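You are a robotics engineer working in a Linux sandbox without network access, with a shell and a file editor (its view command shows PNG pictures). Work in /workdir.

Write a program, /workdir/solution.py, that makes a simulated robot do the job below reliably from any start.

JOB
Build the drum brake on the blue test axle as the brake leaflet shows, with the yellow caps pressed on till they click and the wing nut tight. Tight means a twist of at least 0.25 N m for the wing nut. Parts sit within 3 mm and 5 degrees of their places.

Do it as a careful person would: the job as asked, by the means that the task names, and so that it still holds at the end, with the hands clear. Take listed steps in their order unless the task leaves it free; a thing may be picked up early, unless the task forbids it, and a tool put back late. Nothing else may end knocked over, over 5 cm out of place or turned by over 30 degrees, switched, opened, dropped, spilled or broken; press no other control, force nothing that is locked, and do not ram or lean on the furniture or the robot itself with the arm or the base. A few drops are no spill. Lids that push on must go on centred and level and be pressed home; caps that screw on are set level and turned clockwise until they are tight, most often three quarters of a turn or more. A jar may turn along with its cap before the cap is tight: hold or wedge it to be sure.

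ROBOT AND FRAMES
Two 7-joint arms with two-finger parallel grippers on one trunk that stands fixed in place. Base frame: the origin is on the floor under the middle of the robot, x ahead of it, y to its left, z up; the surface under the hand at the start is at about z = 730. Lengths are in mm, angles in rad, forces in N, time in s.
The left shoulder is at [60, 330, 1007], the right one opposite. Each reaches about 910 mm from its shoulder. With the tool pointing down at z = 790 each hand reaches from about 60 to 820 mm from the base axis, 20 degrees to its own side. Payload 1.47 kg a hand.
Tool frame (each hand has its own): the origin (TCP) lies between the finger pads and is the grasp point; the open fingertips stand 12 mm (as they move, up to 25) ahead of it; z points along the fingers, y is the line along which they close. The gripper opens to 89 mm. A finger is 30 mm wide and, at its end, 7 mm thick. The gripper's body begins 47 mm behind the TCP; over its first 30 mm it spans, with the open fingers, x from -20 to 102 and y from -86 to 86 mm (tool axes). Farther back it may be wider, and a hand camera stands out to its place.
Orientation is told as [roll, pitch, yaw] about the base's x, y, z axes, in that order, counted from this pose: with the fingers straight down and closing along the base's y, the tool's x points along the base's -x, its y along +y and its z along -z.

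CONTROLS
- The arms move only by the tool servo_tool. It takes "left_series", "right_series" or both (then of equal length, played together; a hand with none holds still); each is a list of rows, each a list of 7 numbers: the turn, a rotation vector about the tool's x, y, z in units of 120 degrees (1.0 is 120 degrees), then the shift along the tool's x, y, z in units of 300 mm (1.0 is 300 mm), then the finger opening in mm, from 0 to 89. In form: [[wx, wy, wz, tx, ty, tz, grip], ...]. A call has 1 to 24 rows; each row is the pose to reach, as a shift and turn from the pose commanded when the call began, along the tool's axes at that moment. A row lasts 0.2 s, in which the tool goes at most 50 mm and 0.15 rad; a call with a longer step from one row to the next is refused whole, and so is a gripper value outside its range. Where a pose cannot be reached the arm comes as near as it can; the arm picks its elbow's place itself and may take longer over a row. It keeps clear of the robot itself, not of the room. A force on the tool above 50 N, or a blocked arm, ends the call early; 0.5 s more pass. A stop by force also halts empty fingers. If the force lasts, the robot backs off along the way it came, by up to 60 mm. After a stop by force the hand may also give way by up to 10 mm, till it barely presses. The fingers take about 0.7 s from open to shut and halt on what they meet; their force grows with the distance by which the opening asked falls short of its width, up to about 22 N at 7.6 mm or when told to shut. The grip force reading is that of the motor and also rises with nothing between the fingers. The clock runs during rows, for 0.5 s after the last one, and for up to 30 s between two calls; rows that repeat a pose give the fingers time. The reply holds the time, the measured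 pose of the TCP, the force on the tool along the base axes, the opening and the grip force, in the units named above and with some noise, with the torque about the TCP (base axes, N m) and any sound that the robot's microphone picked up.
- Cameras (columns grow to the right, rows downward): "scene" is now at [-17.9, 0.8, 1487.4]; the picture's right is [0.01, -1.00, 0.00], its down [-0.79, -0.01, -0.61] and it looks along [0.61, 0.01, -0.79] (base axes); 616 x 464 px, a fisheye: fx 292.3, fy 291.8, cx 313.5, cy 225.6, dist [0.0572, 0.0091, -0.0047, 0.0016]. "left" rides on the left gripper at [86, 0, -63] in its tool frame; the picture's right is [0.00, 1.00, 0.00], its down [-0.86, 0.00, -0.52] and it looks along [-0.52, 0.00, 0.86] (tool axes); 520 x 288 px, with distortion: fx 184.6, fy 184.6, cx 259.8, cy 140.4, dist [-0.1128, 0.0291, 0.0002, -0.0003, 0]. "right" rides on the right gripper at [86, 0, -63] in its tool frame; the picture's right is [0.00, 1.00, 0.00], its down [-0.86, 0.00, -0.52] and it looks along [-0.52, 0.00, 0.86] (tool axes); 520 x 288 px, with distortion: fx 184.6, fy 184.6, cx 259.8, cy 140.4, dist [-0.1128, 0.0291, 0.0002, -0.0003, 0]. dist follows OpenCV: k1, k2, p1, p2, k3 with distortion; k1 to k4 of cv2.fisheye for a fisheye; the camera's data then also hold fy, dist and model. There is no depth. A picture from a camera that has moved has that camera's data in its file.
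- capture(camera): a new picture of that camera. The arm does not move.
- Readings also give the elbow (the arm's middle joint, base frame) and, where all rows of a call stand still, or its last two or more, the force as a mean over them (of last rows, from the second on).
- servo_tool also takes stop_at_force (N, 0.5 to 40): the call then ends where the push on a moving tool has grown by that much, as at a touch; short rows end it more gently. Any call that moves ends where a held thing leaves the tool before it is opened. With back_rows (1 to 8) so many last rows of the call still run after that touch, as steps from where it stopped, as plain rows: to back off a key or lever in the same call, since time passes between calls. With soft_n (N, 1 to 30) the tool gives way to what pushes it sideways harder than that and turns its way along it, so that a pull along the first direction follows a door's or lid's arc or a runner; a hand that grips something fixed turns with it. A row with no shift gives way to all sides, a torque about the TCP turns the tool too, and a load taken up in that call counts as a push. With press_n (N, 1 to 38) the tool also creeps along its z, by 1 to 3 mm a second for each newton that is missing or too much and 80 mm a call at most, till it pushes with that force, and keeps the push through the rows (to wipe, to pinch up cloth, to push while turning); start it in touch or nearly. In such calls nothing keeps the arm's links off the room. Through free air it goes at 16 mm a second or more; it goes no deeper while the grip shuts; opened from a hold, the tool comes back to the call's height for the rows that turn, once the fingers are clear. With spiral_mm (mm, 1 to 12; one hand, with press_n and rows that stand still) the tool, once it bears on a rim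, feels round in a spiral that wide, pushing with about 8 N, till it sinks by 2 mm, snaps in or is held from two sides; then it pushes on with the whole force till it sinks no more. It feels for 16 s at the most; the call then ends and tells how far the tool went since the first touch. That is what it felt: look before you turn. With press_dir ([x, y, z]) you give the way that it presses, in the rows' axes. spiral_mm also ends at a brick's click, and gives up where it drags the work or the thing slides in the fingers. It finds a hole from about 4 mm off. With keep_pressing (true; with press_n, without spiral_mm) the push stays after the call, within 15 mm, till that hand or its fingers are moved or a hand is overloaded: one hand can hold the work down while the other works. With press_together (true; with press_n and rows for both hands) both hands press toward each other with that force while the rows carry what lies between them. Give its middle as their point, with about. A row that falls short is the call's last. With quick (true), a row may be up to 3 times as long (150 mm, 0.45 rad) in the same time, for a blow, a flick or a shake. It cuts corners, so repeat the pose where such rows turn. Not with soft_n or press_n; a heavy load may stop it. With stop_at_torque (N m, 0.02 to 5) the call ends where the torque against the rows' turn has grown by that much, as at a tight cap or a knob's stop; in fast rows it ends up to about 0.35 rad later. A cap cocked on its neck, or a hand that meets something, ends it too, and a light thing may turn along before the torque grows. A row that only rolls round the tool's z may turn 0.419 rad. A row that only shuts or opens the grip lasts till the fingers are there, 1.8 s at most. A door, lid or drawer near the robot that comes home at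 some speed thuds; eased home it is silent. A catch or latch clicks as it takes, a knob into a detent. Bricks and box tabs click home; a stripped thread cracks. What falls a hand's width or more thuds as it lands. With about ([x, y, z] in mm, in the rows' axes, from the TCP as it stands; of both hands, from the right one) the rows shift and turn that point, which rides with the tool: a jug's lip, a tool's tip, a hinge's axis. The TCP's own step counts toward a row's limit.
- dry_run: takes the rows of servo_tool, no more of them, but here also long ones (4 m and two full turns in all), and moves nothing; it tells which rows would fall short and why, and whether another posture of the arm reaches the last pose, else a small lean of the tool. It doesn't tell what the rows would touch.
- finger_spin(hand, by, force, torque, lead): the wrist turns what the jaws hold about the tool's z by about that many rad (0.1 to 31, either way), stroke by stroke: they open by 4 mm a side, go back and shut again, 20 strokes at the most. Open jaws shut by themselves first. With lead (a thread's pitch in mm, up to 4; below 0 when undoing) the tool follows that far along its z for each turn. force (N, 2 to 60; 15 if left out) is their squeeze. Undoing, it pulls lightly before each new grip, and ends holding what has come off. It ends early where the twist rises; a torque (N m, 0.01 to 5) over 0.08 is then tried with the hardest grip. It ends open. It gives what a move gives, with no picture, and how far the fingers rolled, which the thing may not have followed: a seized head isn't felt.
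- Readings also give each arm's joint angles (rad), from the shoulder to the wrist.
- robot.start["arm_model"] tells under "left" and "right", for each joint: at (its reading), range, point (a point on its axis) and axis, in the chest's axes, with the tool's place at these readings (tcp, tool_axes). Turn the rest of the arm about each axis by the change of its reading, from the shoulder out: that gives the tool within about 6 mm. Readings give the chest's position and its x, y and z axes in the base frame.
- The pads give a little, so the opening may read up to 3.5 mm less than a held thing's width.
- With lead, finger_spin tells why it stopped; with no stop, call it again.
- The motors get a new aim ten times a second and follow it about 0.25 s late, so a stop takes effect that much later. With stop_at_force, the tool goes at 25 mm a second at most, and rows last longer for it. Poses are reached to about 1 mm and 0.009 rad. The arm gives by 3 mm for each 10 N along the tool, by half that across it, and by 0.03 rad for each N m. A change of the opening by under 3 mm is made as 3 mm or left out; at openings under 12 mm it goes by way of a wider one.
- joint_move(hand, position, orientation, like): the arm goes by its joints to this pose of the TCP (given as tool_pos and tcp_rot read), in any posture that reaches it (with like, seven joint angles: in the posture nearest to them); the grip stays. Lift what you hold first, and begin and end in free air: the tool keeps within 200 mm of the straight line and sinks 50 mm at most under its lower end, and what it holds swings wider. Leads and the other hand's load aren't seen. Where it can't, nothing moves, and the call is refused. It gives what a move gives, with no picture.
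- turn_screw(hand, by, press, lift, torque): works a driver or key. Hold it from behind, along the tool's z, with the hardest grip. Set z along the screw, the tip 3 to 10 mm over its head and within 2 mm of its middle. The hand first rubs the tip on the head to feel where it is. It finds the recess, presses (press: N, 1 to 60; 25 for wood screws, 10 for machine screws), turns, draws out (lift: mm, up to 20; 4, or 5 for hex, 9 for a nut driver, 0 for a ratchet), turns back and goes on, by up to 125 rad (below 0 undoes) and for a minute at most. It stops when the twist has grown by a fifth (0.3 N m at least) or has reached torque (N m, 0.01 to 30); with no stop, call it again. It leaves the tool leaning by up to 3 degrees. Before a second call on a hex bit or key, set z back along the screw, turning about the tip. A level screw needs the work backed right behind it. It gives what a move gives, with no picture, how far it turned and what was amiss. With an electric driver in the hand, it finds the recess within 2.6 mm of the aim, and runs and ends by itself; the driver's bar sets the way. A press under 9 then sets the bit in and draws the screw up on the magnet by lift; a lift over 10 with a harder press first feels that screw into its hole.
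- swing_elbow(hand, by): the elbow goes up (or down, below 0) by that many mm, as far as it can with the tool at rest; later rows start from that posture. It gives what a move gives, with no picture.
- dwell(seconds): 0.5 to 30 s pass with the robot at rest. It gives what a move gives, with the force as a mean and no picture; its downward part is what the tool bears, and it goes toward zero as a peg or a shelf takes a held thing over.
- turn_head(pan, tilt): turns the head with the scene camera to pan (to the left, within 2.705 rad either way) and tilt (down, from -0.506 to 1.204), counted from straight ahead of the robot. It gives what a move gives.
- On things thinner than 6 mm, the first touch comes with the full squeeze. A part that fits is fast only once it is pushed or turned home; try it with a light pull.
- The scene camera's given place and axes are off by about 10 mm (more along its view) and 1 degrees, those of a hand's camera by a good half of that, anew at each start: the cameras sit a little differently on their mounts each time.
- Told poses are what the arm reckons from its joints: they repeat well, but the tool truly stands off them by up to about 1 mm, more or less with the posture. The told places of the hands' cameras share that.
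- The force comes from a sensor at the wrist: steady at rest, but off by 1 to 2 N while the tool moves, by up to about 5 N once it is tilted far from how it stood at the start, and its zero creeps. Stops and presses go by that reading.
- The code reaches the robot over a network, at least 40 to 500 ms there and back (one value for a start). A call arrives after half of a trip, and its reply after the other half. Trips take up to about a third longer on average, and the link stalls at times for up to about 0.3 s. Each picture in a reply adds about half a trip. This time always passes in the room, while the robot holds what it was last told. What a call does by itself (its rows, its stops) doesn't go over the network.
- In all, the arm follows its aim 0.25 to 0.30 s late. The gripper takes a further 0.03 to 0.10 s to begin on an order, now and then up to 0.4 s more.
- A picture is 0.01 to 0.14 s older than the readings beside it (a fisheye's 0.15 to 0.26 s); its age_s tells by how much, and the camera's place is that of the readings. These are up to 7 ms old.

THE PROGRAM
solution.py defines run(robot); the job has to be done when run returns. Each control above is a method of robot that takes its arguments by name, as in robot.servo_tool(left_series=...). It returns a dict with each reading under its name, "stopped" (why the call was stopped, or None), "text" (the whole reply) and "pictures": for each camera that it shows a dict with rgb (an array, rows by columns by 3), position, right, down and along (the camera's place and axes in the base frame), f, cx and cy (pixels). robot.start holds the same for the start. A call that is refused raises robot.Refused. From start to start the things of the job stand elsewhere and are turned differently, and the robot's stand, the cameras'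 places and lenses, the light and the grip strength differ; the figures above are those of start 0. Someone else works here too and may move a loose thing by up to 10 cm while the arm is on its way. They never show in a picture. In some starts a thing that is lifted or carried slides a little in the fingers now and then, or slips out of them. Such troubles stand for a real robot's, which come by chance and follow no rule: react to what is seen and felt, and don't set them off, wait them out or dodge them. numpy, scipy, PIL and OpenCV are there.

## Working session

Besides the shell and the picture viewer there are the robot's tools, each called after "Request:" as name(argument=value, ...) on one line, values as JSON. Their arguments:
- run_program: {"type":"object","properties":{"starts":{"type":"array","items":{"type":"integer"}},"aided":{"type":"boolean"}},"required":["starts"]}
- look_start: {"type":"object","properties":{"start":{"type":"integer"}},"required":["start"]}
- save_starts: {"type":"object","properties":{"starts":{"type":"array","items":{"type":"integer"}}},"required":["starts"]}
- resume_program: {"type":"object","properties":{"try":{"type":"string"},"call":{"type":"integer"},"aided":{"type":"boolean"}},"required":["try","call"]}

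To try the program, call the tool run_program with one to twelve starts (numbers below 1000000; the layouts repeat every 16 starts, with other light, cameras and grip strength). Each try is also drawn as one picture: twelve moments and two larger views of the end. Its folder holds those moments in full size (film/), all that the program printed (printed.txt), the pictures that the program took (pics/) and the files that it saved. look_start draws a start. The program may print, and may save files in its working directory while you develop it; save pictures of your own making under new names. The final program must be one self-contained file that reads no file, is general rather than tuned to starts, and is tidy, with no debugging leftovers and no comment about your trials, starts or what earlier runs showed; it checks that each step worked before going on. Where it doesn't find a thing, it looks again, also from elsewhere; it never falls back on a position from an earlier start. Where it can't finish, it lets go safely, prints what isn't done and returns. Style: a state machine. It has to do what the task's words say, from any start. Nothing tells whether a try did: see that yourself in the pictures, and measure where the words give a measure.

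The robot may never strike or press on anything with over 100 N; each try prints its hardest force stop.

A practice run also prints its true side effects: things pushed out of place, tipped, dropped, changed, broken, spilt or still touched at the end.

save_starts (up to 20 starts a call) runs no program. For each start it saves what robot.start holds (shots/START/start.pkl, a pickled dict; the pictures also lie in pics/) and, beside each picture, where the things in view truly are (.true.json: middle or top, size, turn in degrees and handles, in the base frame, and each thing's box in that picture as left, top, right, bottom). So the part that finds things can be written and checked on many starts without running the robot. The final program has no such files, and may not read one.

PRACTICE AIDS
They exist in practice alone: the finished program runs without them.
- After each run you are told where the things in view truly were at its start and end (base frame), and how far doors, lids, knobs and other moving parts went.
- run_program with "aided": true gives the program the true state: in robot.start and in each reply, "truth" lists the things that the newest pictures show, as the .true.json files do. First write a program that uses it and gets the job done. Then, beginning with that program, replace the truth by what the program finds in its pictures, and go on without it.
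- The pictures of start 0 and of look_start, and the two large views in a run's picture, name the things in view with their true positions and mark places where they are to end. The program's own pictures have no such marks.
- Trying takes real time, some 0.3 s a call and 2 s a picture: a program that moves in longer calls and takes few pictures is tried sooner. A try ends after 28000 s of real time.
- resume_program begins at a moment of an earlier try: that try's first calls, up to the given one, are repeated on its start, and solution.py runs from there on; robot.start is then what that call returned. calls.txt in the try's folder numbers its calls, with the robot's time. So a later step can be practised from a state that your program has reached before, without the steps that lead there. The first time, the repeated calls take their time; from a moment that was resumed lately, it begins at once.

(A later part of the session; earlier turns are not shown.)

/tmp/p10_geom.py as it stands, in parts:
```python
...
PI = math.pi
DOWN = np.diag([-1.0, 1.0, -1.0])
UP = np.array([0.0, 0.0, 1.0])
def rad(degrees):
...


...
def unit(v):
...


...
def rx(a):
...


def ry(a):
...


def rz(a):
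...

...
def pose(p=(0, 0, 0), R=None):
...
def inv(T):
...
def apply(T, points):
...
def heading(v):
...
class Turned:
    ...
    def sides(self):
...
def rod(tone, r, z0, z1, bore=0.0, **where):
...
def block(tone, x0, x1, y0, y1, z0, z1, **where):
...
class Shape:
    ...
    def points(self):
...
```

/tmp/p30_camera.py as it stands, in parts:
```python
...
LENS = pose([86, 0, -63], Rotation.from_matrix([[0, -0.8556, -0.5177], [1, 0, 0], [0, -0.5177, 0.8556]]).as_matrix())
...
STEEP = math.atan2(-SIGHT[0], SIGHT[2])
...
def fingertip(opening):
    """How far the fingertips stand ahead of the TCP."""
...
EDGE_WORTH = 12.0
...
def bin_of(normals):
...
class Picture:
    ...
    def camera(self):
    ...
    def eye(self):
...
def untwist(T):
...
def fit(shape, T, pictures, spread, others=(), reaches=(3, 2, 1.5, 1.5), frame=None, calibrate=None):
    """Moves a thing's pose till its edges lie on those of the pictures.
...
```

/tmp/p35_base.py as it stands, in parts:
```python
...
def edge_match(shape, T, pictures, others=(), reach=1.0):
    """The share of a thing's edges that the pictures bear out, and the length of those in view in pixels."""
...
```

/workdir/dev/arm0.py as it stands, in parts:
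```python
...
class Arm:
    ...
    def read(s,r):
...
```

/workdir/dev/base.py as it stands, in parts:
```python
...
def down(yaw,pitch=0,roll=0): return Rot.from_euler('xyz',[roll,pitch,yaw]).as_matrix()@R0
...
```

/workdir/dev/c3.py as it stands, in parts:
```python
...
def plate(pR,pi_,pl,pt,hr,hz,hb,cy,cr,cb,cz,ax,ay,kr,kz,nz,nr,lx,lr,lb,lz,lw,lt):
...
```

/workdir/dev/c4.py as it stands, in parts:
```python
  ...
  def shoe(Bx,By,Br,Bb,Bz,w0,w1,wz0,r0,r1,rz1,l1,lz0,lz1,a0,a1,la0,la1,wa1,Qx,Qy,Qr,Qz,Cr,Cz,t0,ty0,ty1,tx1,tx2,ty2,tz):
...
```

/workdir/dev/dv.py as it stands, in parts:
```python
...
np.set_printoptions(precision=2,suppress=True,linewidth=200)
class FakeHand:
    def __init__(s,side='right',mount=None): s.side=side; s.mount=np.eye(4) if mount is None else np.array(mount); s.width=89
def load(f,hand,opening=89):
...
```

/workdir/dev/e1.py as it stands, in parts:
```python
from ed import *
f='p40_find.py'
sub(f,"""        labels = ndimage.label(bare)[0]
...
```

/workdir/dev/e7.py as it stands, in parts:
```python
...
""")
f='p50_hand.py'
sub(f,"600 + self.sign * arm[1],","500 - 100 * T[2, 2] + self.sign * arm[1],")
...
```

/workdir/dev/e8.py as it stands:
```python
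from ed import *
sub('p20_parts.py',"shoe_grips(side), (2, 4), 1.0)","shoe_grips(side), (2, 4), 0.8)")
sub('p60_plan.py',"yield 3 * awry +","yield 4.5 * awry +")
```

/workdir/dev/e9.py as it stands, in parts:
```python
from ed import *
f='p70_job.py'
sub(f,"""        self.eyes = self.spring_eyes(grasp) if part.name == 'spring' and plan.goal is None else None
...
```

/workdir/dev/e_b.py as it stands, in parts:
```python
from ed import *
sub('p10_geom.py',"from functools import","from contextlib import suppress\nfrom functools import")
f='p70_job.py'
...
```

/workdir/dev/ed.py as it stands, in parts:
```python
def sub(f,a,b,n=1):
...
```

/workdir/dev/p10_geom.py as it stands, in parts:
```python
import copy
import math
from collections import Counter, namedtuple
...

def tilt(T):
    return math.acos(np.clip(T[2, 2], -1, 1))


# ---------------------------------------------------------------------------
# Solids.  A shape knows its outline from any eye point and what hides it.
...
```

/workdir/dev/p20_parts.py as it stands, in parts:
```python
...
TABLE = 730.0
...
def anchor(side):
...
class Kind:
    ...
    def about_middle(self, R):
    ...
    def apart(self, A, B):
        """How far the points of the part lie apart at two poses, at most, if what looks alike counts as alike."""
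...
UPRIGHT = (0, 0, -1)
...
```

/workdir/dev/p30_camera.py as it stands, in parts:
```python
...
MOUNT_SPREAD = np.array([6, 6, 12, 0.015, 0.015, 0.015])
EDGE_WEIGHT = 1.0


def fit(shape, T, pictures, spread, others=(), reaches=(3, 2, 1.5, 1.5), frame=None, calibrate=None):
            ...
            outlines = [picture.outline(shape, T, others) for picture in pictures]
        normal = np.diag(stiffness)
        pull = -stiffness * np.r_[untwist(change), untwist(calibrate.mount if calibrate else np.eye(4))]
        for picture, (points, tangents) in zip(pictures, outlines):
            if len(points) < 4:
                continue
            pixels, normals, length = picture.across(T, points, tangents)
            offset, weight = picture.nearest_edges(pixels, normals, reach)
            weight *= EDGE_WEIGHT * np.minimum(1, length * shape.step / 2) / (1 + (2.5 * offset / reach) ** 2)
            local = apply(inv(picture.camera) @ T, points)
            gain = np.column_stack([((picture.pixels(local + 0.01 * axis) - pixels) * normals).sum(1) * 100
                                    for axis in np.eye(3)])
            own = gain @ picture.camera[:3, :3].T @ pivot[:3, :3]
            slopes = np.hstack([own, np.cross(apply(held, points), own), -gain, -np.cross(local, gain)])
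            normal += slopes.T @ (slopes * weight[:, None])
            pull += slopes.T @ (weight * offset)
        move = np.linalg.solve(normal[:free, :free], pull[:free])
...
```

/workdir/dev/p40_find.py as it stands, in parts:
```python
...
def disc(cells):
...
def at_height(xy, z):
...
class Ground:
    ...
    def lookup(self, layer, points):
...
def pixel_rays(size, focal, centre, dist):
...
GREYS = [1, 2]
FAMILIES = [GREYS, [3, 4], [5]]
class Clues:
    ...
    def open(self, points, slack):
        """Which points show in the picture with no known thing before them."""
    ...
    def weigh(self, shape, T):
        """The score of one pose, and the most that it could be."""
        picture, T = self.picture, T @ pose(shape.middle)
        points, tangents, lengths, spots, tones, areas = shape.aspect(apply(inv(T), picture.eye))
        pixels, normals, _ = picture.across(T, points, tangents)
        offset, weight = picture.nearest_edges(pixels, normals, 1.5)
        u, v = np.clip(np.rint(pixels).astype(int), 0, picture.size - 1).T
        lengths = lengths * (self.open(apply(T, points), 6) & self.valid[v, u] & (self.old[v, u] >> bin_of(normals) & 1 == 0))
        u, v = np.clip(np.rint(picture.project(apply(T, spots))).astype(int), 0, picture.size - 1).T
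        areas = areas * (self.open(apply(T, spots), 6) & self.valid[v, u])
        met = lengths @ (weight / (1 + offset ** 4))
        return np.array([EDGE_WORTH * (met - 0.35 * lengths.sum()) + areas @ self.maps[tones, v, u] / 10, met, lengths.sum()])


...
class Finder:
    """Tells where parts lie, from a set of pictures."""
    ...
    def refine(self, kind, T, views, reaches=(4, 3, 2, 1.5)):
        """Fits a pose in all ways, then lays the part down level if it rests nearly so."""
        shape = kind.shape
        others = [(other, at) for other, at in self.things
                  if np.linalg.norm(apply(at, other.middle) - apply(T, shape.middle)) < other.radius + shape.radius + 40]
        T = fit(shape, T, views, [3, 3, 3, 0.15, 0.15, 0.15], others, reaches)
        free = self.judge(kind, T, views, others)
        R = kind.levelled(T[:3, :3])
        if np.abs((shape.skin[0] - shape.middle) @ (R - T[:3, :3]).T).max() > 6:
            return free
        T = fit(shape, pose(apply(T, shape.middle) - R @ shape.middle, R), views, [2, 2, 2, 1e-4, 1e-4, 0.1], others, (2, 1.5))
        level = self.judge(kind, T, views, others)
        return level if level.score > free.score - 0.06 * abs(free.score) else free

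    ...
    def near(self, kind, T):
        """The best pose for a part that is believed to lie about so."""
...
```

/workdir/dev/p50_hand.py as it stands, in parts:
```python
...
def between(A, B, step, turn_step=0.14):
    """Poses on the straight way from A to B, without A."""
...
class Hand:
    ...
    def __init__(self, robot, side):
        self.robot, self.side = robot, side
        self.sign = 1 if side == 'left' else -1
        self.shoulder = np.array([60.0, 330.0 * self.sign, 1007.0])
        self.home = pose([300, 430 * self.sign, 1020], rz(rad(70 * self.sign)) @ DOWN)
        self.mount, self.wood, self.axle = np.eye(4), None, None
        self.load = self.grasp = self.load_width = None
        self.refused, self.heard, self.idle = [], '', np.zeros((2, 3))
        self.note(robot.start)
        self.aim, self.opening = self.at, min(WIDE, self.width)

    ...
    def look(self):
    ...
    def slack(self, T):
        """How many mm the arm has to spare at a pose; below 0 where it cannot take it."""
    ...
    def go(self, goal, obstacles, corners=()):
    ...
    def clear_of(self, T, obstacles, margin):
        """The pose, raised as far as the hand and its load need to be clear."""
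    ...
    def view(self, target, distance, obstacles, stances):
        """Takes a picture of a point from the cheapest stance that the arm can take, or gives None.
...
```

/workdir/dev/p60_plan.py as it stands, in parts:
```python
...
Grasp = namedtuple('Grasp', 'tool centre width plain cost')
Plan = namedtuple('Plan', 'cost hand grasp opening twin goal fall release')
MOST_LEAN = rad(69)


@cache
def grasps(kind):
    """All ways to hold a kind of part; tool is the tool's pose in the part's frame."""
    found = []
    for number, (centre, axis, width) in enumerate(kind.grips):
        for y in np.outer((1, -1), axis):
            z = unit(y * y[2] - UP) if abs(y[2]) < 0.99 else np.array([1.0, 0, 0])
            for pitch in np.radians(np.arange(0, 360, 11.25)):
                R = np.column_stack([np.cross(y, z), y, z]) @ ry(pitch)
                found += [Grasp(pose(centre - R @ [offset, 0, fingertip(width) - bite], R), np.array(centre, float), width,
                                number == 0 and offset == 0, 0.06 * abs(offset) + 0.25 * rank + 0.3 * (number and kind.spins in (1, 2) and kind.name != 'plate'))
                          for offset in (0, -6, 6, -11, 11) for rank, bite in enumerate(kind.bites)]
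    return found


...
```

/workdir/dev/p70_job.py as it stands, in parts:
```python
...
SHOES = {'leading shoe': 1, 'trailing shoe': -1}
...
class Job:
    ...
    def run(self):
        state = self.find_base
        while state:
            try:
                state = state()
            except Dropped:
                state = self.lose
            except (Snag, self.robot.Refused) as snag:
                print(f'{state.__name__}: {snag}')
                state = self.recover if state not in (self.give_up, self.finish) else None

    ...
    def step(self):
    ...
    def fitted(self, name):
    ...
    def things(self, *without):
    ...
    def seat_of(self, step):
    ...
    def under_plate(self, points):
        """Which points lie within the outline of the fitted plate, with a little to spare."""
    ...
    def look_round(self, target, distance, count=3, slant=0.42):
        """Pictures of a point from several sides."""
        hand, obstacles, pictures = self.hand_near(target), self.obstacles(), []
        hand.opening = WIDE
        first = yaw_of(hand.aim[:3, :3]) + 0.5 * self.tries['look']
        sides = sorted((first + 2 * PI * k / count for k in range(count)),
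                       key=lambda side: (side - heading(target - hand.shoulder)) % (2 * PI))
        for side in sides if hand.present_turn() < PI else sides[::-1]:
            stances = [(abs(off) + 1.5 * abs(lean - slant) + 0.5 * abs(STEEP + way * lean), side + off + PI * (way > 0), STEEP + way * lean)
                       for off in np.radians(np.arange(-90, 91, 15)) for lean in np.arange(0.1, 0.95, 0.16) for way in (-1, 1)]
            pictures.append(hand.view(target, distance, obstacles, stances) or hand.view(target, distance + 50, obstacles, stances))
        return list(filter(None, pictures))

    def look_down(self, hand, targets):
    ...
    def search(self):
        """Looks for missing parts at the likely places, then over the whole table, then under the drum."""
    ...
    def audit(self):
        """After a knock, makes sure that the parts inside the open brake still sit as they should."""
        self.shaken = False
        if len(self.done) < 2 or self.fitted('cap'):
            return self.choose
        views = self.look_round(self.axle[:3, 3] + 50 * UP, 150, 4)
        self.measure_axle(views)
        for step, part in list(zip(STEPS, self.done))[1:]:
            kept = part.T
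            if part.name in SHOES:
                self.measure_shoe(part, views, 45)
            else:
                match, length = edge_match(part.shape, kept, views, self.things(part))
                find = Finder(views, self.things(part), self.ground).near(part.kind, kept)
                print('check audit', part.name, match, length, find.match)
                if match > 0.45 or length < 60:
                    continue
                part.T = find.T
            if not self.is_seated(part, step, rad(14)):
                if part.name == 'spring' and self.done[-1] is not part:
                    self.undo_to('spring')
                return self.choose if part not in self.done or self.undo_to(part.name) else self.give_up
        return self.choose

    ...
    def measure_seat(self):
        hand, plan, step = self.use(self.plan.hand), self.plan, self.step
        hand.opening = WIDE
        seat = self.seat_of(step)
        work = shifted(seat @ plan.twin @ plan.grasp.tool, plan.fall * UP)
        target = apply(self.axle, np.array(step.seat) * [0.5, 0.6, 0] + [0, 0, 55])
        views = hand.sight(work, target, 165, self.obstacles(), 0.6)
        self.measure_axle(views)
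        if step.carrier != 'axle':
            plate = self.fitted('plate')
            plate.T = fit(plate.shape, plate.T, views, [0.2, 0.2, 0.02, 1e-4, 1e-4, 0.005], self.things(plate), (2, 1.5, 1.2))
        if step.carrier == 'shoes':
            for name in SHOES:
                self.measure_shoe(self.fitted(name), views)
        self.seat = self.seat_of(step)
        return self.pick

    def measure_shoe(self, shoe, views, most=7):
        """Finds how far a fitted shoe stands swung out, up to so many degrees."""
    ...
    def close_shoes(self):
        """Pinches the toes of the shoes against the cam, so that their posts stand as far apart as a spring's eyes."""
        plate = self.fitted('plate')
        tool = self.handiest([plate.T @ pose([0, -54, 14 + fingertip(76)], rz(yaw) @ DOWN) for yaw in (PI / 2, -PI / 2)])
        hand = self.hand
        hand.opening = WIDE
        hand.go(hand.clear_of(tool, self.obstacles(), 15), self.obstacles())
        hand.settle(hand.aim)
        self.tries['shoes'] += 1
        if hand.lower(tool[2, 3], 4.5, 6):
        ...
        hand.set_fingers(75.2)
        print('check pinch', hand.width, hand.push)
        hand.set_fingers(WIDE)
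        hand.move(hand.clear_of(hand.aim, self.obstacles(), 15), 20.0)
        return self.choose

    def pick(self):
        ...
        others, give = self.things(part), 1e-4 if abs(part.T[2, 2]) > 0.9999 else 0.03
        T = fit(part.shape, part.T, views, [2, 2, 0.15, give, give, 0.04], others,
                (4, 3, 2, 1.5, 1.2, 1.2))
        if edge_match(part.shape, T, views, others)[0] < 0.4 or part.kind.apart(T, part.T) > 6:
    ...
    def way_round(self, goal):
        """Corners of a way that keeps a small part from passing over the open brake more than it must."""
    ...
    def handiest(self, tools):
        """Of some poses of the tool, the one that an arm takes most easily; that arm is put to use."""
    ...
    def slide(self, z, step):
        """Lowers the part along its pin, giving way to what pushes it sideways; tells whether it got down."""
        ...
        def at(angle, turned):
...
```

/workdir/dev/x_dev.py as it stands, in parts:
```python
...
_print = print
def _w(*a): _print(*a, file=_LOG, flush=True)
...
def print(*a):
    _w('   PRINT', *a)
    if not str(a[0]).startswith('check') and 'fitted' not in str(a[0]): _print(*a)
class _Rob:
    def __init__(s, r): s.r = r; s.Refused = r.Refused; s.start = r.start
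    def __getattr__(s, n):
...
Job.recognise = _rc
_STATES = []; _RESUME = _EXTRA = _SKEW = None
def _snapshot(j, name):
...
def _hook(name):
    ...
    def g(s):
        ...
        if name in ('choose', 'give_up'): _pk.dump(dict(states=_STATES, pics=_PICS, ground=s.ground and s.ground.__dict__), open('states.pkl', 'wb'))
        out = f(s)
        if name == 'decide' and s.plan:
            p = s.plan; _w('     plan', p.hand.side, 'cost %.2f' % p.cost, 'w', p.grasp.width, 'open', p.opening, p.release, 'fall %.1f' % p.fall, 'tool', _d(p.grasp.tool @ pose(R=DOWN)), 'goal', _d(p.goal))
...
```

```bash
cd /workdir/dev; mkdir -p bak_039; cp p*.py x_dev.py bak_039/; cat mk.sh; cat > lint.py <<'E'
import ast,glob,collections,re
src=''.join(open(f).read() for f in sorted(glob.glob('p[0-9][0-9]_*.py')))
t=ast.parse(src); loads=collections.Counter(); stores=collections.defaultdict(list)
for n in ast.walk(t):
    if isinstance(n,ast.Name): (loads.update([n.id]) if isinstance(n.ctx,ast.Load) else stores[n.id].append(n.lineno))
    elif isinstance(n,ast.Attribute): (loads.update([n.attr]) if isinstance(n.ctx,ast.Load) else stores[n.attr].append(n.lineno))
    elif isinstance(n,(ast.FunctionDef,ast.ClassDef)): stores[n.name].append(n.lineno)
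    elif isinstance(n,(ast.Import,ast.ImportFrom)):
        for a in n.names: stores[a.asname or a.name].append(n.lineno)
print('unused:',[k for k in stores if not loads[k] and not k.startswith('_')])
for fn in ast.walk(t):
    if isinstance(fn,ast.FunctionDef):
        ld={n.id for n in ast.walk(fn) if isinstance(n,ast.Name) and isinstance(n.ctx,ast.Load)}
        st={n.id for n in ast.walk(fn) if isinstance(n,ast.Name) and isinstance(n.ctx,ast.Store)}|{a.arg for a in fn.args.args}
        u=[x for x in st-ld if x not in('_','self')]
        if u: print('local',fn.name,u)
for f in sorted(glob.glob('p[0-9][0-9]_*.py')):
    for k,l in enumerate(open(f).read().split('\n'),1):
        if len(l)>120: print(f[:3],k,len(l),l)
E
python3 lint.py
```

```text
cd /workdir/dev; cat p[0-9][0-9]_*.py x_dev.py $1 > ../solution.py; python3 -m py_compile ../solution.py
unused: ['tilt']
local limbs ['step', 'eye']
local tones ['layer']
p10 89 122     'steel': [((-0.16, 0.3), (-0.11, 0.22), 0.028, 0.05, 0.4, 0.6), ((-0.11, 0.22), (0.05, -0.08), 0.03, -0.6, 0.45, 0.4),
p10 92 125     'brass': [((-0.02, -0.12), (0.11, -0.6), 0.05, -0.25, 0.35, 1), ((-0.15, 0.15), (-0.02, -0.12), 0.05, -0.1, 0.45, 0.15)],
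p20 49 121     'cam': Shape(rod('steel', 5.7, 0, 22), rod('steel', 9.7, 22, 23.6), block('steel', -3.8, 3.8, -9.7, 9.7, 23.6, 43.8),
p20 55 121     'link': Shape(block('dark', -6, 6, -6, 6, 0, 2.7), *[rod('dark', 8.5, 0, 2.7, 4.7, at=(x, 0, 0)) for x in (-13, 13)],
p20 61 122                   *[block('red', 13.5, 57.2, -5.5, 5.5, 33.3, 38.7, R=rz(rad(90 + 72 * k))) for k in range(5)], step=2.5),
p20 101 122         return float(np.linalg.norm(shift + points @ (A[:3, :3] - B[:3, :3] @ turns).swapaxes(1, 2), axis=2).max(1).min())
p20 116 122         return [rz(a) @ rest for a in np.linspace(0, period, math.ceil(period * self.shape.radius / 5.5), endpoint=False)]
p20 125 127     return [*[(50.1 * out + z * UP, out, 9.7) for out in outward for z in (17, 1.2)], ((50 * side, 0, 10.85), (0, 0, 1), 21.7)]
p20 136 127          [((0, 0, 0), (1, 0, 0), 79), *[((x, 0, 0), rx(rad(a))[:, 1], 9.4) for x in (0, -18, 18) for a in range(-60, 61, 20)]],
p20 138 124     Kind('link', 2, True, [UPRIGHT], [((0, 0, 1.35), (0, 1, 0), 17), ((0, 0, 1.35), (1, 0, 0), 43)], (3.6, 2.3, 1.05), 0.6),
p20 140 133     Kind('sleeve', 0, True, [UPRIGHT, (1, 0, 0)], [grip for z in (13.9, 20, 7.8) for grip in round_grips(z, 21.8, 20)], (2, 5), 0.4),
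p30 110 133                 layer += share / (2 * PI * width * spread * (math.hypot(du, dv) + 2.5 * width)) * np.exp(-0.5 * np.minimum(miss, 40))
p30 123 126             layers.append(cv2.GaussianBlur(cv2.dilate(layer, np.ones((3, 3))), (0, 0), 0.8) - 0.5 * cv2.blur(layer, (15, 15)))
p40 46 123                 paper = white[patch].sum() > 0.2 * seen[patch].sum() or not self.table[patch].all() and behind[patch].all()
p40 82 131     found = [fit(board, guess @ pose(R=rz(a)), views, LEVEL * [9, 9, 1, 1, 1, 0.1], others, (7, 5, 4, 3, 2, 1.5)) for a in (0, PI)]
p40 124 126         rays = pixel_rays(*map(tuple, (picture.size, picture.focal, picture.centre, picture.dist))) @ picture.camera[:3, :3].T
p40 142 122         old = np.array([cv2.dilate(layer, disc(2)) for layer in known | np.roll(known, 1, 0) | np.roll(known, -1, 0)]) > 0
p40 181 126         lengths = lengths * (self.open(apply(T, points), 6) & self.valid[v, u] & (self.old[v, u] >> bin_of(normals) & 1 == 0))
p40 185 126         return np.array([EDGE_WORTH * (met - 0.35 * lengths.sum()) + areas @ self.maps[tones, v, u] / 10, met, lengths.sum()])
p40 195 134         faces = faces[(np.abs(faces[:, 2] - bottom - 0.5) < 4) & (np.linalg.norm(faces[:, :2] - feet.mean(0), axis=1) < shape.radius)]
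p40 232 121         room = self.ground.lookup(over, xy)[..., None] & (self.LEVELS < ndimage.maximum_filter(under, 7)[..., None] + 42)
p40 239 126                 seen[near] += shown & ~np.outer(picture.lookup(clues.murky, pixels), [family is GREYS for family in FAMILIES])
p40 257 121                   if np.linalg.norm(apply(at, other.middle) - apply(T, shape.middle)) < other.radius + shape.radius + 40]
p40 263 127         T = fit(shape, pose(apply(T, shape.middle) - R @ shape.middle, R), views, [2, 2, 2, 1e-4, 1e-4, 0.1], others, (2, 1.5))
p40 290 127             under = self.known[np.linalg.norm(self.known[:, :2] - xy.mean(0), axis=1) < size.max() / 2 + 0.6 * shape.radius, 2]
p40 300 126                         trials.append((scores[k].max(), pose(places[scores[k].argmax()] - turns[k] @ shape.middle, turns[k])))
p40 303 124             if len(chosen) < 3 and score > 0.7 * max(trials[0][0], 1) and all(kind.apart(T, other) > 8 for other in chosen):
p50 46 128     return np.array([(inside.min(0), inside.max(0)) for column in np.unique(columns) for inside in [points[columns == column]]])
p50 149 122                 reached = np.argmin([np.linalg.norm(untwist(inv(self.at) @ T) * [1, 1, 1, 100, 100, 100]) for T in chunk])
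p50 288 124                 T = self.clear_of(pose(target - work[:3, :3] @ (LENS[:3, 3] + distance * ray), work[:3, :3]), obstacles, 15)
p60 21 123                 found += [Grasp(pose(centre - R @ [offset, 0, fingertip(width) - bite], R), np.array(centre, float), width,
p60 22 161                                 number == 0 and offset == 0, 0.06 * abs(offset) + 0.25 * rank + 0.3 * (number and kind.spins in (1, 2) and kind.name != 'plate'))
p60 106 127         twins = [kind.about_middle(R) for R in ([rz(rad(a)) for a in range(0, 360, 15)] if step.name == 'nut' else kind.twins)]
p60 120 125                     elif abs(turned - rad(272)) < rad(20) and all(hand.slack(tool @ pose(R=rz(a))) > 0 for a in (1.5, 3, 4)):
p60 134 122         tools = [pose(apply(goal, self.kind.shape.middle) + 20 * UP, rz(heading(goal[:3, :3] @ way)) @ ry(rad(58)) @ DOWN)
p60 138 121                     if strain is not None and rise(tool, grown(BODY_BOXES, 8), self.tall, TABLE - 99) <= 0), default=2.5)
p60 141 125         """The turns at which the part may be let go on the table, each with its cost and whether it will lie on its side."""
p70 23 123 PROBES = [np.zeros(3)] + [rz(2 * PI * k / n + r) @ [r, 0, 0] for r, n in ((0.7, 5), (1.4, 9), (2.1, 12)) for k in range(n)]
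p70 120 121         return self.under_plate(points).any() and (self.clearing or part.name != self.step.name) or part in self.crowding
p70 166 140             stances = [(abs(off) + 1.5 * abs(lean - slant) + 0.5 * abs(STEEP + way * lean), side + off + PI * (way > 0), STEEP + way * lean)
p70 167 127                        for off in np.radians(np.arange(-90, 91, 15)) for lean in np.arange(0.1, 0.95, 0.16) for way in (-1, 1)]
p70 168 132             pictures.append(hand.view(target, distance, obstacles, stances) or hand.view(target, distance + 50, obstacles, stances))
p70 181 125         return self.look_down(hand, [np.r_[self.axle[:2, 3] + [x - abs(shift) / 2, hand.sign * (y + shift) - 15], TABLE + 10]
p70 185 122         """Checks the parts in a stretch of the table and finds missing ones; gives the places that want a closer look."""
p70 219 131             find = Finder(views, self.things(), self.ground).search(part.kind, middle - [80, 80, 50], middle + 80, part.kind.rests)
p70 225 122         """Whether what was taken for a part is rather another of like size and colour; if so, that one is noted there."""
p70 229 137                   if other not in (part, *self.done) and other.kind.tone in GREYS and 0.6 < other.shape.radius / part.shape.radius < 1.6]
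p70 261 128                 stances = [(abs(tip) / 10 + abs(off) / 15, heading(target - hand.shoulder) + rad(wrist + off), rad(pitch + tip))
p70 433 126             plate.T = fit(plate.shape, plate.T, views, [0.2, 0.2, 0.02, 1e-4, 1e-4, 0.005], self.things(plate), (2, 1.5, 1.2))
p70 446 127         shoe.T = fit(shoe.shape, T, views, [0.1, 0.1, 0.02, 1e-4, 1e-4, 0.01], others, (1.5, 1.2, 1.2), T @ pose(anchor(side)))
p70 451 121         tool = self.handiest([plate.T @ pose([0, -54, 14 + fingertip(76)], rz(yaw) @ DOWN) for yaw in (PI / 2, -PI / 2)])
p70 536 143         angles = [first] * int(spans[0] < radius) + [first + np.sign(sweep) * a for a in np.arange(tangents[0], abs(sweep) - tangents[1], 0.4)]
p70 540 128         """The bearing nearest to this one on which to pass between the rim and the axle: along a spoke, once the drum is on."""
p70 547 127         hand.go(hand.clear_of(T @ inv(hand.grasp), obstacles, 12), obstacles, self.way_round(apply(T, hand.load.shape.middle)))
p70 560 129         print('check eyes', apply(inv(held) @ T, np.array([(-34, 0, 0), (34, 0, 0)]))[:, 1], edge_match(shape, T, views, others))
p70 579 134         print('check held', kind.name, np.round(edge_match(kind.shape, held, views, others), 2), best, matches[:, 0], change.round(3))
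p70 624 124         if not self.slide(tool[2, 3] + plan.fall + 2.5, 4.0) and hand.at[2, 3] > tool[2, 3] + min(12, step.catches[-1] - 4):
p70 665 124         if np.linalg.norm(hand.aim[:2, 3] - tool[:2, 3]) > 15 or not np.allclose(hand.aim[:3, :3], tool[:3, :3], atol=0.05):
```

```bash
cd /workdir/dev; cat > e10.py <<'E'
from ed import *
import re
f='p10_geom.py'
sub(f,"import copy\n",'''"""Builds the drum brake on the blue test axle, in the order of the leaflet.

The hands' cameras are calibrated on the blue base, and each part is found by fitting its shape to pictures from
several sides.  It is then gripped, threaded onto its pin by feel and looked at again before the next step begins.
The states of the job are the methods of Job, at the end of this file."""

import copy
''')
sub(f,'''def tilt(T):
    return math.acos(np.clip(T[2, 2], -1, 1))


''','')
sub(f,"""    'steel': [((-0.16, 0.3), (-0.11, 0.22), 0.028, 0.05, 0.4, 0.6), ((-0.11, 0.22), (0.05, -0.08), 0.03, -0.6, 0.45, 0.4),
""","""    'steel': [((-0.16, 0.3), (-0.11, 0.22), 0.028, 0.05, 0.4, 0.6),
              ((-0.11, 0.22), (0.05, -0.08), 0.03, -0.6, 0.45, 0.4),
""")
sub(f,"-0.25, 0.35, 1), ((-0.15, 0.15)","-0.25, 0.35, 1),\n              ((-0.15, 0.15)")
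f='p20_parts.py'
sub(f,"rod('steel', 9.7, 22, 23.6), block('steel', -3.8, 3.8, -9.7, 9.7, 23.6, 43.8),\n                 step=1.5)","rod('steel', 9.7, 22, 23.6),\n                 block('steel', -3.8, 3.8, -9.7, 9.7, 23.6, 43.8), step=1.5)")
sub(f,"0, 2.7), *[rod('dark', 8.5, 0, 2.7, 4.7, at=(x, 0, 0)) for x in (-13, 13)],\n                  step=1.5)","0, 2.7),\n                  *[rod('dark', 8.5, 0, 2.7, 4.7, at=(x, 0, 0)) for x in (-13, 13)], step=1.5)")
sub(f,"for k in range(5)], step=2.5)","for k in range(5)],\n                  step=2.5)")
sub(f,"""        return float(np.linalg.norm(shift + points @ (A[:3, :3] - B[:3, :3] @ turns).swapaxes(1, 2), axis=2).max(1).min())""",
"""        gaps = shift + points @ (A[:3, :3] - B[:3, :3] @ turns).swapaxes(1, 2)
        return float(np.linalg.norm(gaps, axis=2).max(1).min())""")
sub(f,"""        return [rz(a) @ rest for a in np.linspace(0, period, math.ceil(period * self.shape.radius / 5.5), endpoint=False)]""",
"""        count = math.ceil(period * self.shape.radius / 5.5)
        return [rz(a) @ rest for a in np.linspace(0, period, count, endpoint=False)]""")
sub(f,"""    return [*[(50.1 * out + z * UP, out, 9.7) for out in outward for z in (17, 1.2)], ((50 * side, 0, 10.85), (0, 0, 1), 21.7)]""",
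"""    by_the_rim = [(50.1 * out + z * UP, out, 9.7) for out in outward for z in (17, 1.2)]
    return [*by_the_rim, ((50 * side, 0, 10.85), (0, 0, 1), 21.7)]""")
sub(f,"79), *[((x, 0, 0), rx(rad(a))[:, 1], 9.4) for x in (0, -18, 18) for a in range(-60, 61, 20)]],\n         (3.6,), 0)","79),\n          *[((x, 0, 0), rx(rad(a))[:, 1], 9.4) for x in (0, -18, 18) for a in range(-60, 61, 20)]], (3.6,), 0)")
sub(f,"[UPRIGHT], [((0, 0, 1.35), (0, 1, 0), 17)","[UPRIGHT],\n         [((0, 0, 1.35), (0, 1, 0), 17)")
sub(f,"(1, 0, 0)], [grip for z in (13.9","(1, 0, 0)],\n         [grip for z in (13.9")
f='p30_camera.py'
sub(f,"""                layer += share / (2 * PI * width * spread * (math.hypot(du, dv) + 2.5 * width)) * np.exp(-0.5 * np.minimum(miss, 40))""",
"""                peak = share / (2 * PI * width * spread * (math.hypot(du, dv) + 2.5 * width))
                layer += peak * np.exp(-0.5 * np.minimum(miss, 40))""")
sub(f,"""            layers.append(cv2.GaussianBlur(cv2.dilate(layer, np.ones((3, 3))), (0, 0), 0.8) - 0.5 * cv2.blur(layer, (15, 15)))""",
"""            widened = cv2.GaussianBlur(cv2.dilate(layer, np.ones((3, 3))), (0, 0), 0.8)
            layers.append(widened - 0.5 * cv2.blur(layer, (15, 15)))""")
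sub(f,"EDGE_WEIGHT = 1.0\n","")
sub(f,"EDGE_WEIGHT * ","")
f='p40_find.py'
sub(f,"""                paper = white[patch].sum() > 0.2 * seen[patch].sum() or not self.table[patch].all() and behind[patch].all()""",
"""                paper = (white[patch].sum() > 0.2 * seen[patch].sum()
                         or not self.table[patch].all() and behind[patch].all())""")
sub(f,"(7, 5, 4, 3, 2, 1.5)) for a in (0, PI)]","(7, 5, 4, 3, 2, 1.5))\n             for a in (0, PI)]")
sub(f,"""        rays = pixel_rays(*map(tuple, (picture.size, picture.focal, picture.centre, picture.dist))) @ picture.camera[:3, :3].T""",
"""        lens = map(tuple, (picture.size, picture.focal, picture.centre, picture.dist))
        rays = pixel_rays(*lens) @ picture.camera[:3, :3].T""")
sub(f,"""        old = np.array([cv2.dilate(layer, disc(2)) for layer in known | np.roll(known, 1, 0) | np.roll(known, -1, 0)]) > 0""",
"""        known |= np.roll(known, 1, 0) | np.roll(known, -1, 0)
        old = np.array([cv2.dilate(layer, disc(2)) for layer in known]) > 0""")
sub(f,"""        lengths = lengths * (self.open(apply(T, points), 6) & self.valid[v, u] & (self.old[v, u] >> bin_of(normals) & 1 == 0))""",
"""        fresh = self.old[v, u] >> bin_of(normals) & 1 == 0
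        lengths = lengths * (self.open(apply(T, points), 6) & self.valid[v, u] & fresh)""")
sub(f,"""        return np.array([EDGE_WORTH * (met - 0.35 * lengths.sum()) + areas @ self.maps[tones, v, u] / 10, met, lengths.sum()])""",
"""        score = EDGE_WORTH * (met - 0.35 * lengths.sum()) + areas @ self.maps[tones, v, u] / 10
        return np.array([score, met, lengths.sum()])""")
sub(f,'"""The score of one pose, and the most that it could be."""','"""The score of one pose, the length of its edges that the picture bears out, and that of all of them."""')
sub(f,"""        faces = faces[(np.abs(faces[:, 2] - bottom - 0.5) < 4) & (np.linalg.norm(faces[:, :2] - feet.mean(0), axis=1) < shape.radius)]""",
"""        faces = faces[(np.abs(faces[:, 2] - bottom - 0.5) < 4)
                      & (np.linalg.norm(faces[:, :2] - feet.mean(0), axis=1) < shape.radius)]""")
sub(f,"""        room = self.ground.lookup(over, xy)[..., None] & (self.LEVELS < ndimage.maximum_filter(under, 7)[..., None] + 42)""",
"""        ceiling = ndimage.maximum_filter(under, 7) + 42
        room = self.ground.lookup(over, xy)[..., None] & (self.LEVELS < ceiling[..., None])""")
sub(f,"""                seen[near] += shown & ~np.outer(picture.lookup(clues.murky, pixels), [family is GREYS for family in FAMILIES])""",
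"""                murky = np.outer(picture.lookup(clues.murky, pixels), [family is GREYS for family in FAMILIES])
                seen[near] += shown & ~murky""")
sub(f,"""        shape = kind.shape
        others = [(other, at) for other, at in self.things
                  if np.linalg.norm(apply(at, other.middle) - apply(T, shape.middle)) < other.radius + shape.radius + 40]""",
"""        shape, middle = kind.shape, apply(T, kind.shape.middle)
        others = [(other, at) for other, at in self.things
                  if np.linalg.norm(apply(at, other.middle) - middle) < other.radius + shape.radius + 40]""")
sub(f,"""        T = fit(shape, pose(apply(T, shape.middle) - R @ shape.middle, R), views, [2, 2, 2, 1e-4, 1e-4, 0.1], others, (2, 1.5))""",
"""        T = pose(apply(T, shape.middle) - R @ shape.middle, R)
        T = fit(shape, T, views, [2, 2, 2, 1e-4, 1e-4, 0.1], others, (2, 1.5))""")
sub(f,"""            under = self.known[np.linalg.norm(self.known[:, :2] - xy.mean(0), axis=1) < size.max() / 2 + 0.6 * shape.radius, 2]""",
"""            close = np.linalg.norm(self.known[:, :2] - xy.mean(0), axis=1) < size.max() / 2 + 0.6 * shape.radius
            under = self.known[close, 2]""")
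sub(f,"""                        trials.append((scores[k].max(), pose(places[scores[k].argmax()] - turns[k] @ shape.middle, turns[k])))""",
"""                        T = pose(places[scores[k].argmax()] - turns[k] @ shape.middle, turns[k])
                        trials.append((scores[k].max(), T))""")
sub(f,"""            if len(chosen) < 3 and score > 0.7 * max(trials[0][0], 1) and all(kind.apart(T, other) > 8 for other in chosen):""",
"""            if (len(chosen) < 3 and score > 0.7 * max(trials[0][0], 1)
                    and all(kind.apart(T, other) > 8 for other in chosen)):""")
f='p50_hand.py'
sub(f,"""    return np.array([(inside.min(0), inside.max(0)) for column in np.unique(columns) for inside in [points[columns == column]]])""",
"""    groups = [points[columns == column] for column in np.unique(columns)]
    return np.array([(group.min(0), group.max(0)) for group in groups])""")
sub(f,"""                reached = np.argmin([np.linalg.norm(untwist(inv(self.at) @ T) * [1, 1, 1, 100, 100, 100]) for T in chunk])""",
"""                gaps = [untwist(inv(self.at) @ T) * [1, 1, 1, 100, 100, 100] for T in chunk]
                reached = np.linalg.norm(gaps, axis=1).argmin()""")
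sub(f,"""                T = self.clear_of(pose(target - work[:3, :3] @ (LENS[:3, 3] + distance * ray), work[:3, :3]), obstacles, 15)""",
"""                T = pose(target - work[:3, :3] @ (LENS[:3, 3] + distance * ray), work[:3, :3])
                T = self.clear_of(T, obstacles, 15)""")
sub(f,"self.mount, self.wood, self.axle = np.eye(4), None, None","self.mount, self.wood = np.eye(4), None")
f='p60_plan.py'
between(f,"    for number, (centre, axis, width) in enumerate(kind.grips):","    return found",'''    for number, (centre, axis, width) in enumerate(kind.grips):
        unusual = number > 0 and kind.spins in (1, 2) and kind.name != 'plate'
        for y in np.outer((1, -1), axis):
            z = unit(y * y[2] - UP) if abs(y[2]) < 0.99 else np.array([1.0, 0, 0])
            for pitch in np.radians(np.arange(0, 360, 11.25)):
                R = np.column_stack([np.cross(y, z), y, z]) @ ry(pitch)
                found += [Grasp(pose(centre - R @ [offset, 0, fingertip(width) - bite], R), np.array(centre, float),
                                width, number == 0 and offset == 0, 0.06 * abs(offset) + 0.25 * rank + 0.3 * unusual)
                          for offset in (0, -6, 6, -11, 11) for rank, bite in enumerate(kind.bites)]
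''')
sub(f,"""        twins = [kind.about_middle(R) for R in ([rz(rad(a)) for a in range(0, 360, 15)] if step.name == 'nut' else kind.twins)]""",
"""        turns = [rz(rad(a)) for a in range(0, 360, 15)] if step.name == 'nut' else kind.twins
        twins = [kind.about_middle(R) for R in turns]""")
sub(f,"""                    elif abs(turned - rad(272)) < rad(20) and all(hand.slack(tool @ pose(R=rz(a))) > 0 for a in (1.5, 3, 4)):
                        choices.append((strain + abs(turned - rad(272)), twin, tool))""",
"""                    elif (abs(turned - WOUND_BACK) < rad(20)
                          and all(hand.slack(tool @ pose(R=rz(a))) > 0 for a in (1.5, 3, 4))):
                        choices.append((strain + abs(turned - WOUND_BACK), twin, tool))""")
sub(f,"MOST_LEAN = rad(69)\n","MOST_LEAN = rad(69)\nWOUND_BACK = rad(272)  # The wrist's angle from which it has the travel to screw the nut down.\n")
sub(f,"""        tools = [pose(apply(goal, self.kind.shape.middle) + 20 * UP, rz(heading(goal[:3, :3] @ way)) @ ry(rad(58)) @ DOWN)
                 for way in ways]""","""        above = apply(goal, self.kind.shape.middle) + 20 * UP
        tools = [pose(above, rz(heading(goal[:3, :3] @ way)) @ ry(rad(58)) @ DOWN) for way in ways]""")
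sub(f,"TABLE - 99) <= 0), default=2.5)","TABLE - 99) <= 0),\n                   default=2.5)")
sub(f,'"""The turns at which the part may be let go on the table, each with its cost and whether it will lie on its side."""','"""The turns at which the part may be let go on the table: cost, turn and whether it will lie on its side."""')
f='p70_job.py'
sub(f,"PROBES = [np.zeros(3)] + [rz(2 * PI * k / n + r) @ [r, 0, 0] for r, n in ((0.7, 5), (1.4, 9), (2.1, 12)) for k in range(n)]",
"PROBES = [rz(2 * PI * k / n + r) @ [r, 0, 0] for r, n in ((0, 1), (0.7, 5), (1.4, 9), (2.1, 12)) for k in range(n)]")
sub(f,"""        return self.under_plate(points).any() and (self.clearing or part.name != self.step.name) or part in self.crowding""",
"""        unwanted = self.clearing or part.name != self.step.name
        return self.under_plate(points).any() and unwanted or part in self.crowding""")
between(f,"            stances = [(abs(off) + 1.5","        return list(filter(None, pictures))",'''            stances = [(abs(off) + 1.5 * abs(tip - slant) + 0.5 * abs(pitch), side + off + PI * (way > 0), pitch)
                       for off in np.radians(np.arange(-90, 91, 15)) for tip in np.arange(0.1, 0.95, 0.16)
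                       for way, pitch in ((-1, STEEP - tip), (1, STEEP + tip))]
            pictures.append(hand.view(target, distance, obstacles, stances)
                            or hand.view(target, distance + 50, obstacles, stances))
''')
sub(f,"""        return self.look_down(hand, [np.r_[self.axle[:2, 3] + [x - abs(shift) / 2, hand.sign * (y + shift) - 15], TABLE + 10]
                                     for x, y in grid])""","""        spots = [self.axle[:2, 3] + [x - abs(shift) / 2, hand.sign * (y + shift) - 15] for x, y in grid]
        return self.look_down(hand, at_height(np.array(spots), TABLE + 10))""")
sub(f,'"""Checks the parts in a stretch of the table and finds missing ones; gives the places that want a closer look."""','"""Checks the parts in a stretch of the table and finds missing ones; gives places that want a closer look."""')
sub(f,"""            find = Finder(views, self.things(), self.ground).search(part.kind, middle - [80, 80, 50], middle + 80, part.kind.rests)
            print('check axle search', part.name, find and (find.score, find.match, find.T[:3, 3]))
""","""            finder = Finder(views, self.things(), self.ground)
            find = finder.search(part.kind, middle - [80, 80, 50], middle + 80, part.kind.rests)
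""")
sub(f,'"""Whether what was taken for a part is rather another of like size and colour; if so, that one is noted there."""','"""Whether what was taken for a part is rather another of like size and colour, which is then noted there."""')
sub(f,"""                  if other not in (part, *self.done) and other.kind.tone in GREYS and 0.6 < other.shape.radius / part.shape.radius < 1.6]
        print('check rivals', [(other.name, round(rival.score), round(rival.match, 2)) for rival, other in rivals])
""","""                  if other not in (part, *self.done) and other.kind.tone in GREYS
                  and 0.6 < other.shape.radius / part.shape.radius < 1.6]
""")
sub(f,"""                stances = [(abs(tip) / 10 + abs(off) / 15, heading(target - hand.shoulder) + rad(wrist + off), rad(pitch + tip))
""","""                yaw = heading(target - hand.shoulder) + rad(wrist)
                stances = [(abs(tip) / 10 + abs(off) / 15, yaw + rad(off), rad(pitch + tip))
""")
sub(f,"""            kept = part.T
            if part.name in SHOES:
                self.measure_shoe(part, views, 45)
            else:
                match, length = edge_match(part.shape, kept, views, self.things(part))
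                find = Finder(views, self.things(part), self.ground).near(part.kind, kept)
                print('check audit', part.name, match, length, find.match)
                if match > 0.45 or length < 60:
                    continue
                part.T = find.T
""","""            if part.name in SHOES:
                self.measure_shoe(part, views, 45)
            else:
                match, length = edge_match(part.shape, part.T, views, self.things(part))
                if match > 0.45 or length < 60:
                    continue
                part.T = Finder(views, self.things(part), self.ground).near(part.kind, part.T).T
""")
sub(f,"""            plate.T = fit(plate.shape, plate.T, views, [0.2, 0.2, 0.02, 1e-4, 1e-4, 0.005], self.things(plate), (2, 1.5, 1.2))""",
"""            play = [0.2, 0.2, 0.02, 1e-4, 1e-4, 0.005]
            plate.T = fit(plate.shape, plate.T, views, play, self.things(plate), (2, 1.5, 1.2))""")
sub(f,"""        shoe.T = fit(shoe.shape, T, views, [0.1, 0.1, 0.02, 1e-4, 1e-4, 0.01], others, (1.5, 1.2, 1.2), T @ pose(anchor(side)))""",
"""        play = [0.1, 0.1, 0.02, 1e-4, 1e-4, 0.01]
        shoe.T = fit(shoe.shape, T, views, play, others, (1.5, 1.2, 1.2), T @ pose(anchor(side)))""")
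sub(f,"""        plate = self.fitted('plate')
        tool = self.handiest([plate.T @ pose([0, -54, 14 + fingertip(76)], rz(yaw) @ DOWN) for yaw in (PI / 2, -PI / 2)])""",
"""        toes = self.fitted('plate').T @ pose([0, -54, 14 + fingertip(76)])
        tool = self.handiest([toes @ pose(R=rz(yaw) @ DOWN) for yaw in (PI / 2, -PI / 2)])""")
sub(f,"        print('check pinch', hand.width, hand.push)\n","")
sub(f,"""        T = fit(part.shape, part.T, views, [2, 2, 0.15, give, give, 0.04], others,
                (4, 3, 2, 1.5, 1.2, 1.2))""","""        T = fit(part.shape, part.T, views, [2, 2, 0.15, give, give, 0.04], others, (4, 3, 2, 1.5, 1.2, 1.2))""")
sub(f,"""        angles = [first] * int(spans[0] < radius) + [first + np.sign(sweep) * a for a in np.arange(tangents[0], abs(sweep) - tangents[1], 0.4)]
        return [centre + radius * rz(a)[:2, 0] for a in angles + [last] * int(spans[1] < radius)]""",
"""        arc = first + np.sign(sweep) * np.arange(tangents[0], abs(sweep) - tangents[1], 0.4)
        angles = [first] * int(spans[0] < radius) + list(arc) + [last] * int(spans[1] < radius)
        return [centre + radius * rz(a)[:2, 0] for a in angles]""")
sub(f,'"""The bearing nearest to this one on which to pass between the rim and the axle: along a spoke, once the drum is on."""','"""The nearest bearing on which to pass from the rim to the axle: along a spoke, once the drum is on."""')
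sub(f,"""        hand.go(hand.clear_of(T @ inv(hand.grasp), obstacles, 12), obstacles, self.way_round(apply(T, hand.load.shape.middle)))""",
"""        corners = self.way_round(apply(T, hand.load.shape.middle))
        hand.go(hand.clear_of(T @ inv(hand.grasp), obstacles, 12), obstacles, corners)""")
s=open(f).read(); s=re.sub(r"\n *print\(f?'check [^\n]*","",s); open(f,'w').write(s)
sub(f,"""        if not self.slide(tool[2, 3] + plan.fall + 2.5, 4.0) and hand.at[2, 3] > tool[2, 3] + min(12, step.catches[-1] - 4):""",
"""        safely_on = tool[2, 3] + min(12, step.catches[-1] - 4)
        if not self.slide(tool[2, 3] + plan.fall + 2.5, 4.0) and hand.at[2, 3] > safely_on:""")
sub(f,"""        if np.linalg.norm(hand.aim[:2, 3] - tool[:2, 3]) > 15 or not np.allclose(hand.aim[:3, :3], tool[:3, :3], atol=0.05):""",
"""        aligned = np.allclose(hand.aim[:3, :3], tool[:3, :3], atol=0.05)
        if np.linalg.norm(hand.aim[:2, 3] - tool[:2, 3]) > 15 or not aligned:""")
sub(f,"""            except (Snag, self.robot.Refused) as snag:
""","""            except (Snag, self.robot.Refused, ArithmeticError, LookupError, ValueError) as snag:
""")
f='x_dev.py'
sub(f,"""    _w('   PRINT', *a)
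""","""    _w('   PRINT', *a)
    e = __import__('sys').exc_info()[1]
    if isinstance(e, (ArithmeticError, LookupError, ValueError)): _w(_tb.format_exc()); _print(_tb.format_exc()[-700:])
""")
sub(f,"_STATES = [];","""_rg = Job.review_grasp
def _rg2(s):
    g = s.hand.grasp; _rg(s); _w('     regrasp', untwist(s.hand.grasp @ inv(g)).round(2))
Job.review_grasp = _rg2
_sk = Job.spring_skew
def _sk2(s):
    v = _sk(s); _w('     skew %.1f' % v); return v
Job.spring_skew = _sk2
def tilt(T): return math.acos(np.clip(T[2, 2], -1, 1))
_STATES = [];""")
sub(f,"        out = f(s)\n","        if name == 'check': _w('     off', untwist(inv(s.seat_of(s.step)) @ s.part.T).round(2))\n        out = f(s)\n")
sub('dv.py',"class FakeHand:","def tilt(T): return math.acos(np.clip(T[2,2],-1,1))\nclass FakeHand:")
E
python3 e10.py && python3 lint.py; grep -n "print(" p*.py; grep -n "\.axle" p50_hand.py p35_base.py; sh mk.sh
```

```text
unused: []
local limbs ['step', 'eye']
local tones ['layer']
p70_job.py:47:                print(f'{state.__name__}: {snag}')
p70_job.py:332:        print('taking back:', ', '.join(part.name for part in self.done[first:]))
p70_job.py:764:                    print(f'wing nut tightened to {hand.wrench[2]:.2f} N m')
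p70_job.py:776:        print(f'{part.name} fitted')
p70_job.py:785:        print(f'the {hand.load.name} slipped out')
p70_job.py:822:        print('not done:', ', '.join(step.name for step in STEPS[len(self.done):]))
```

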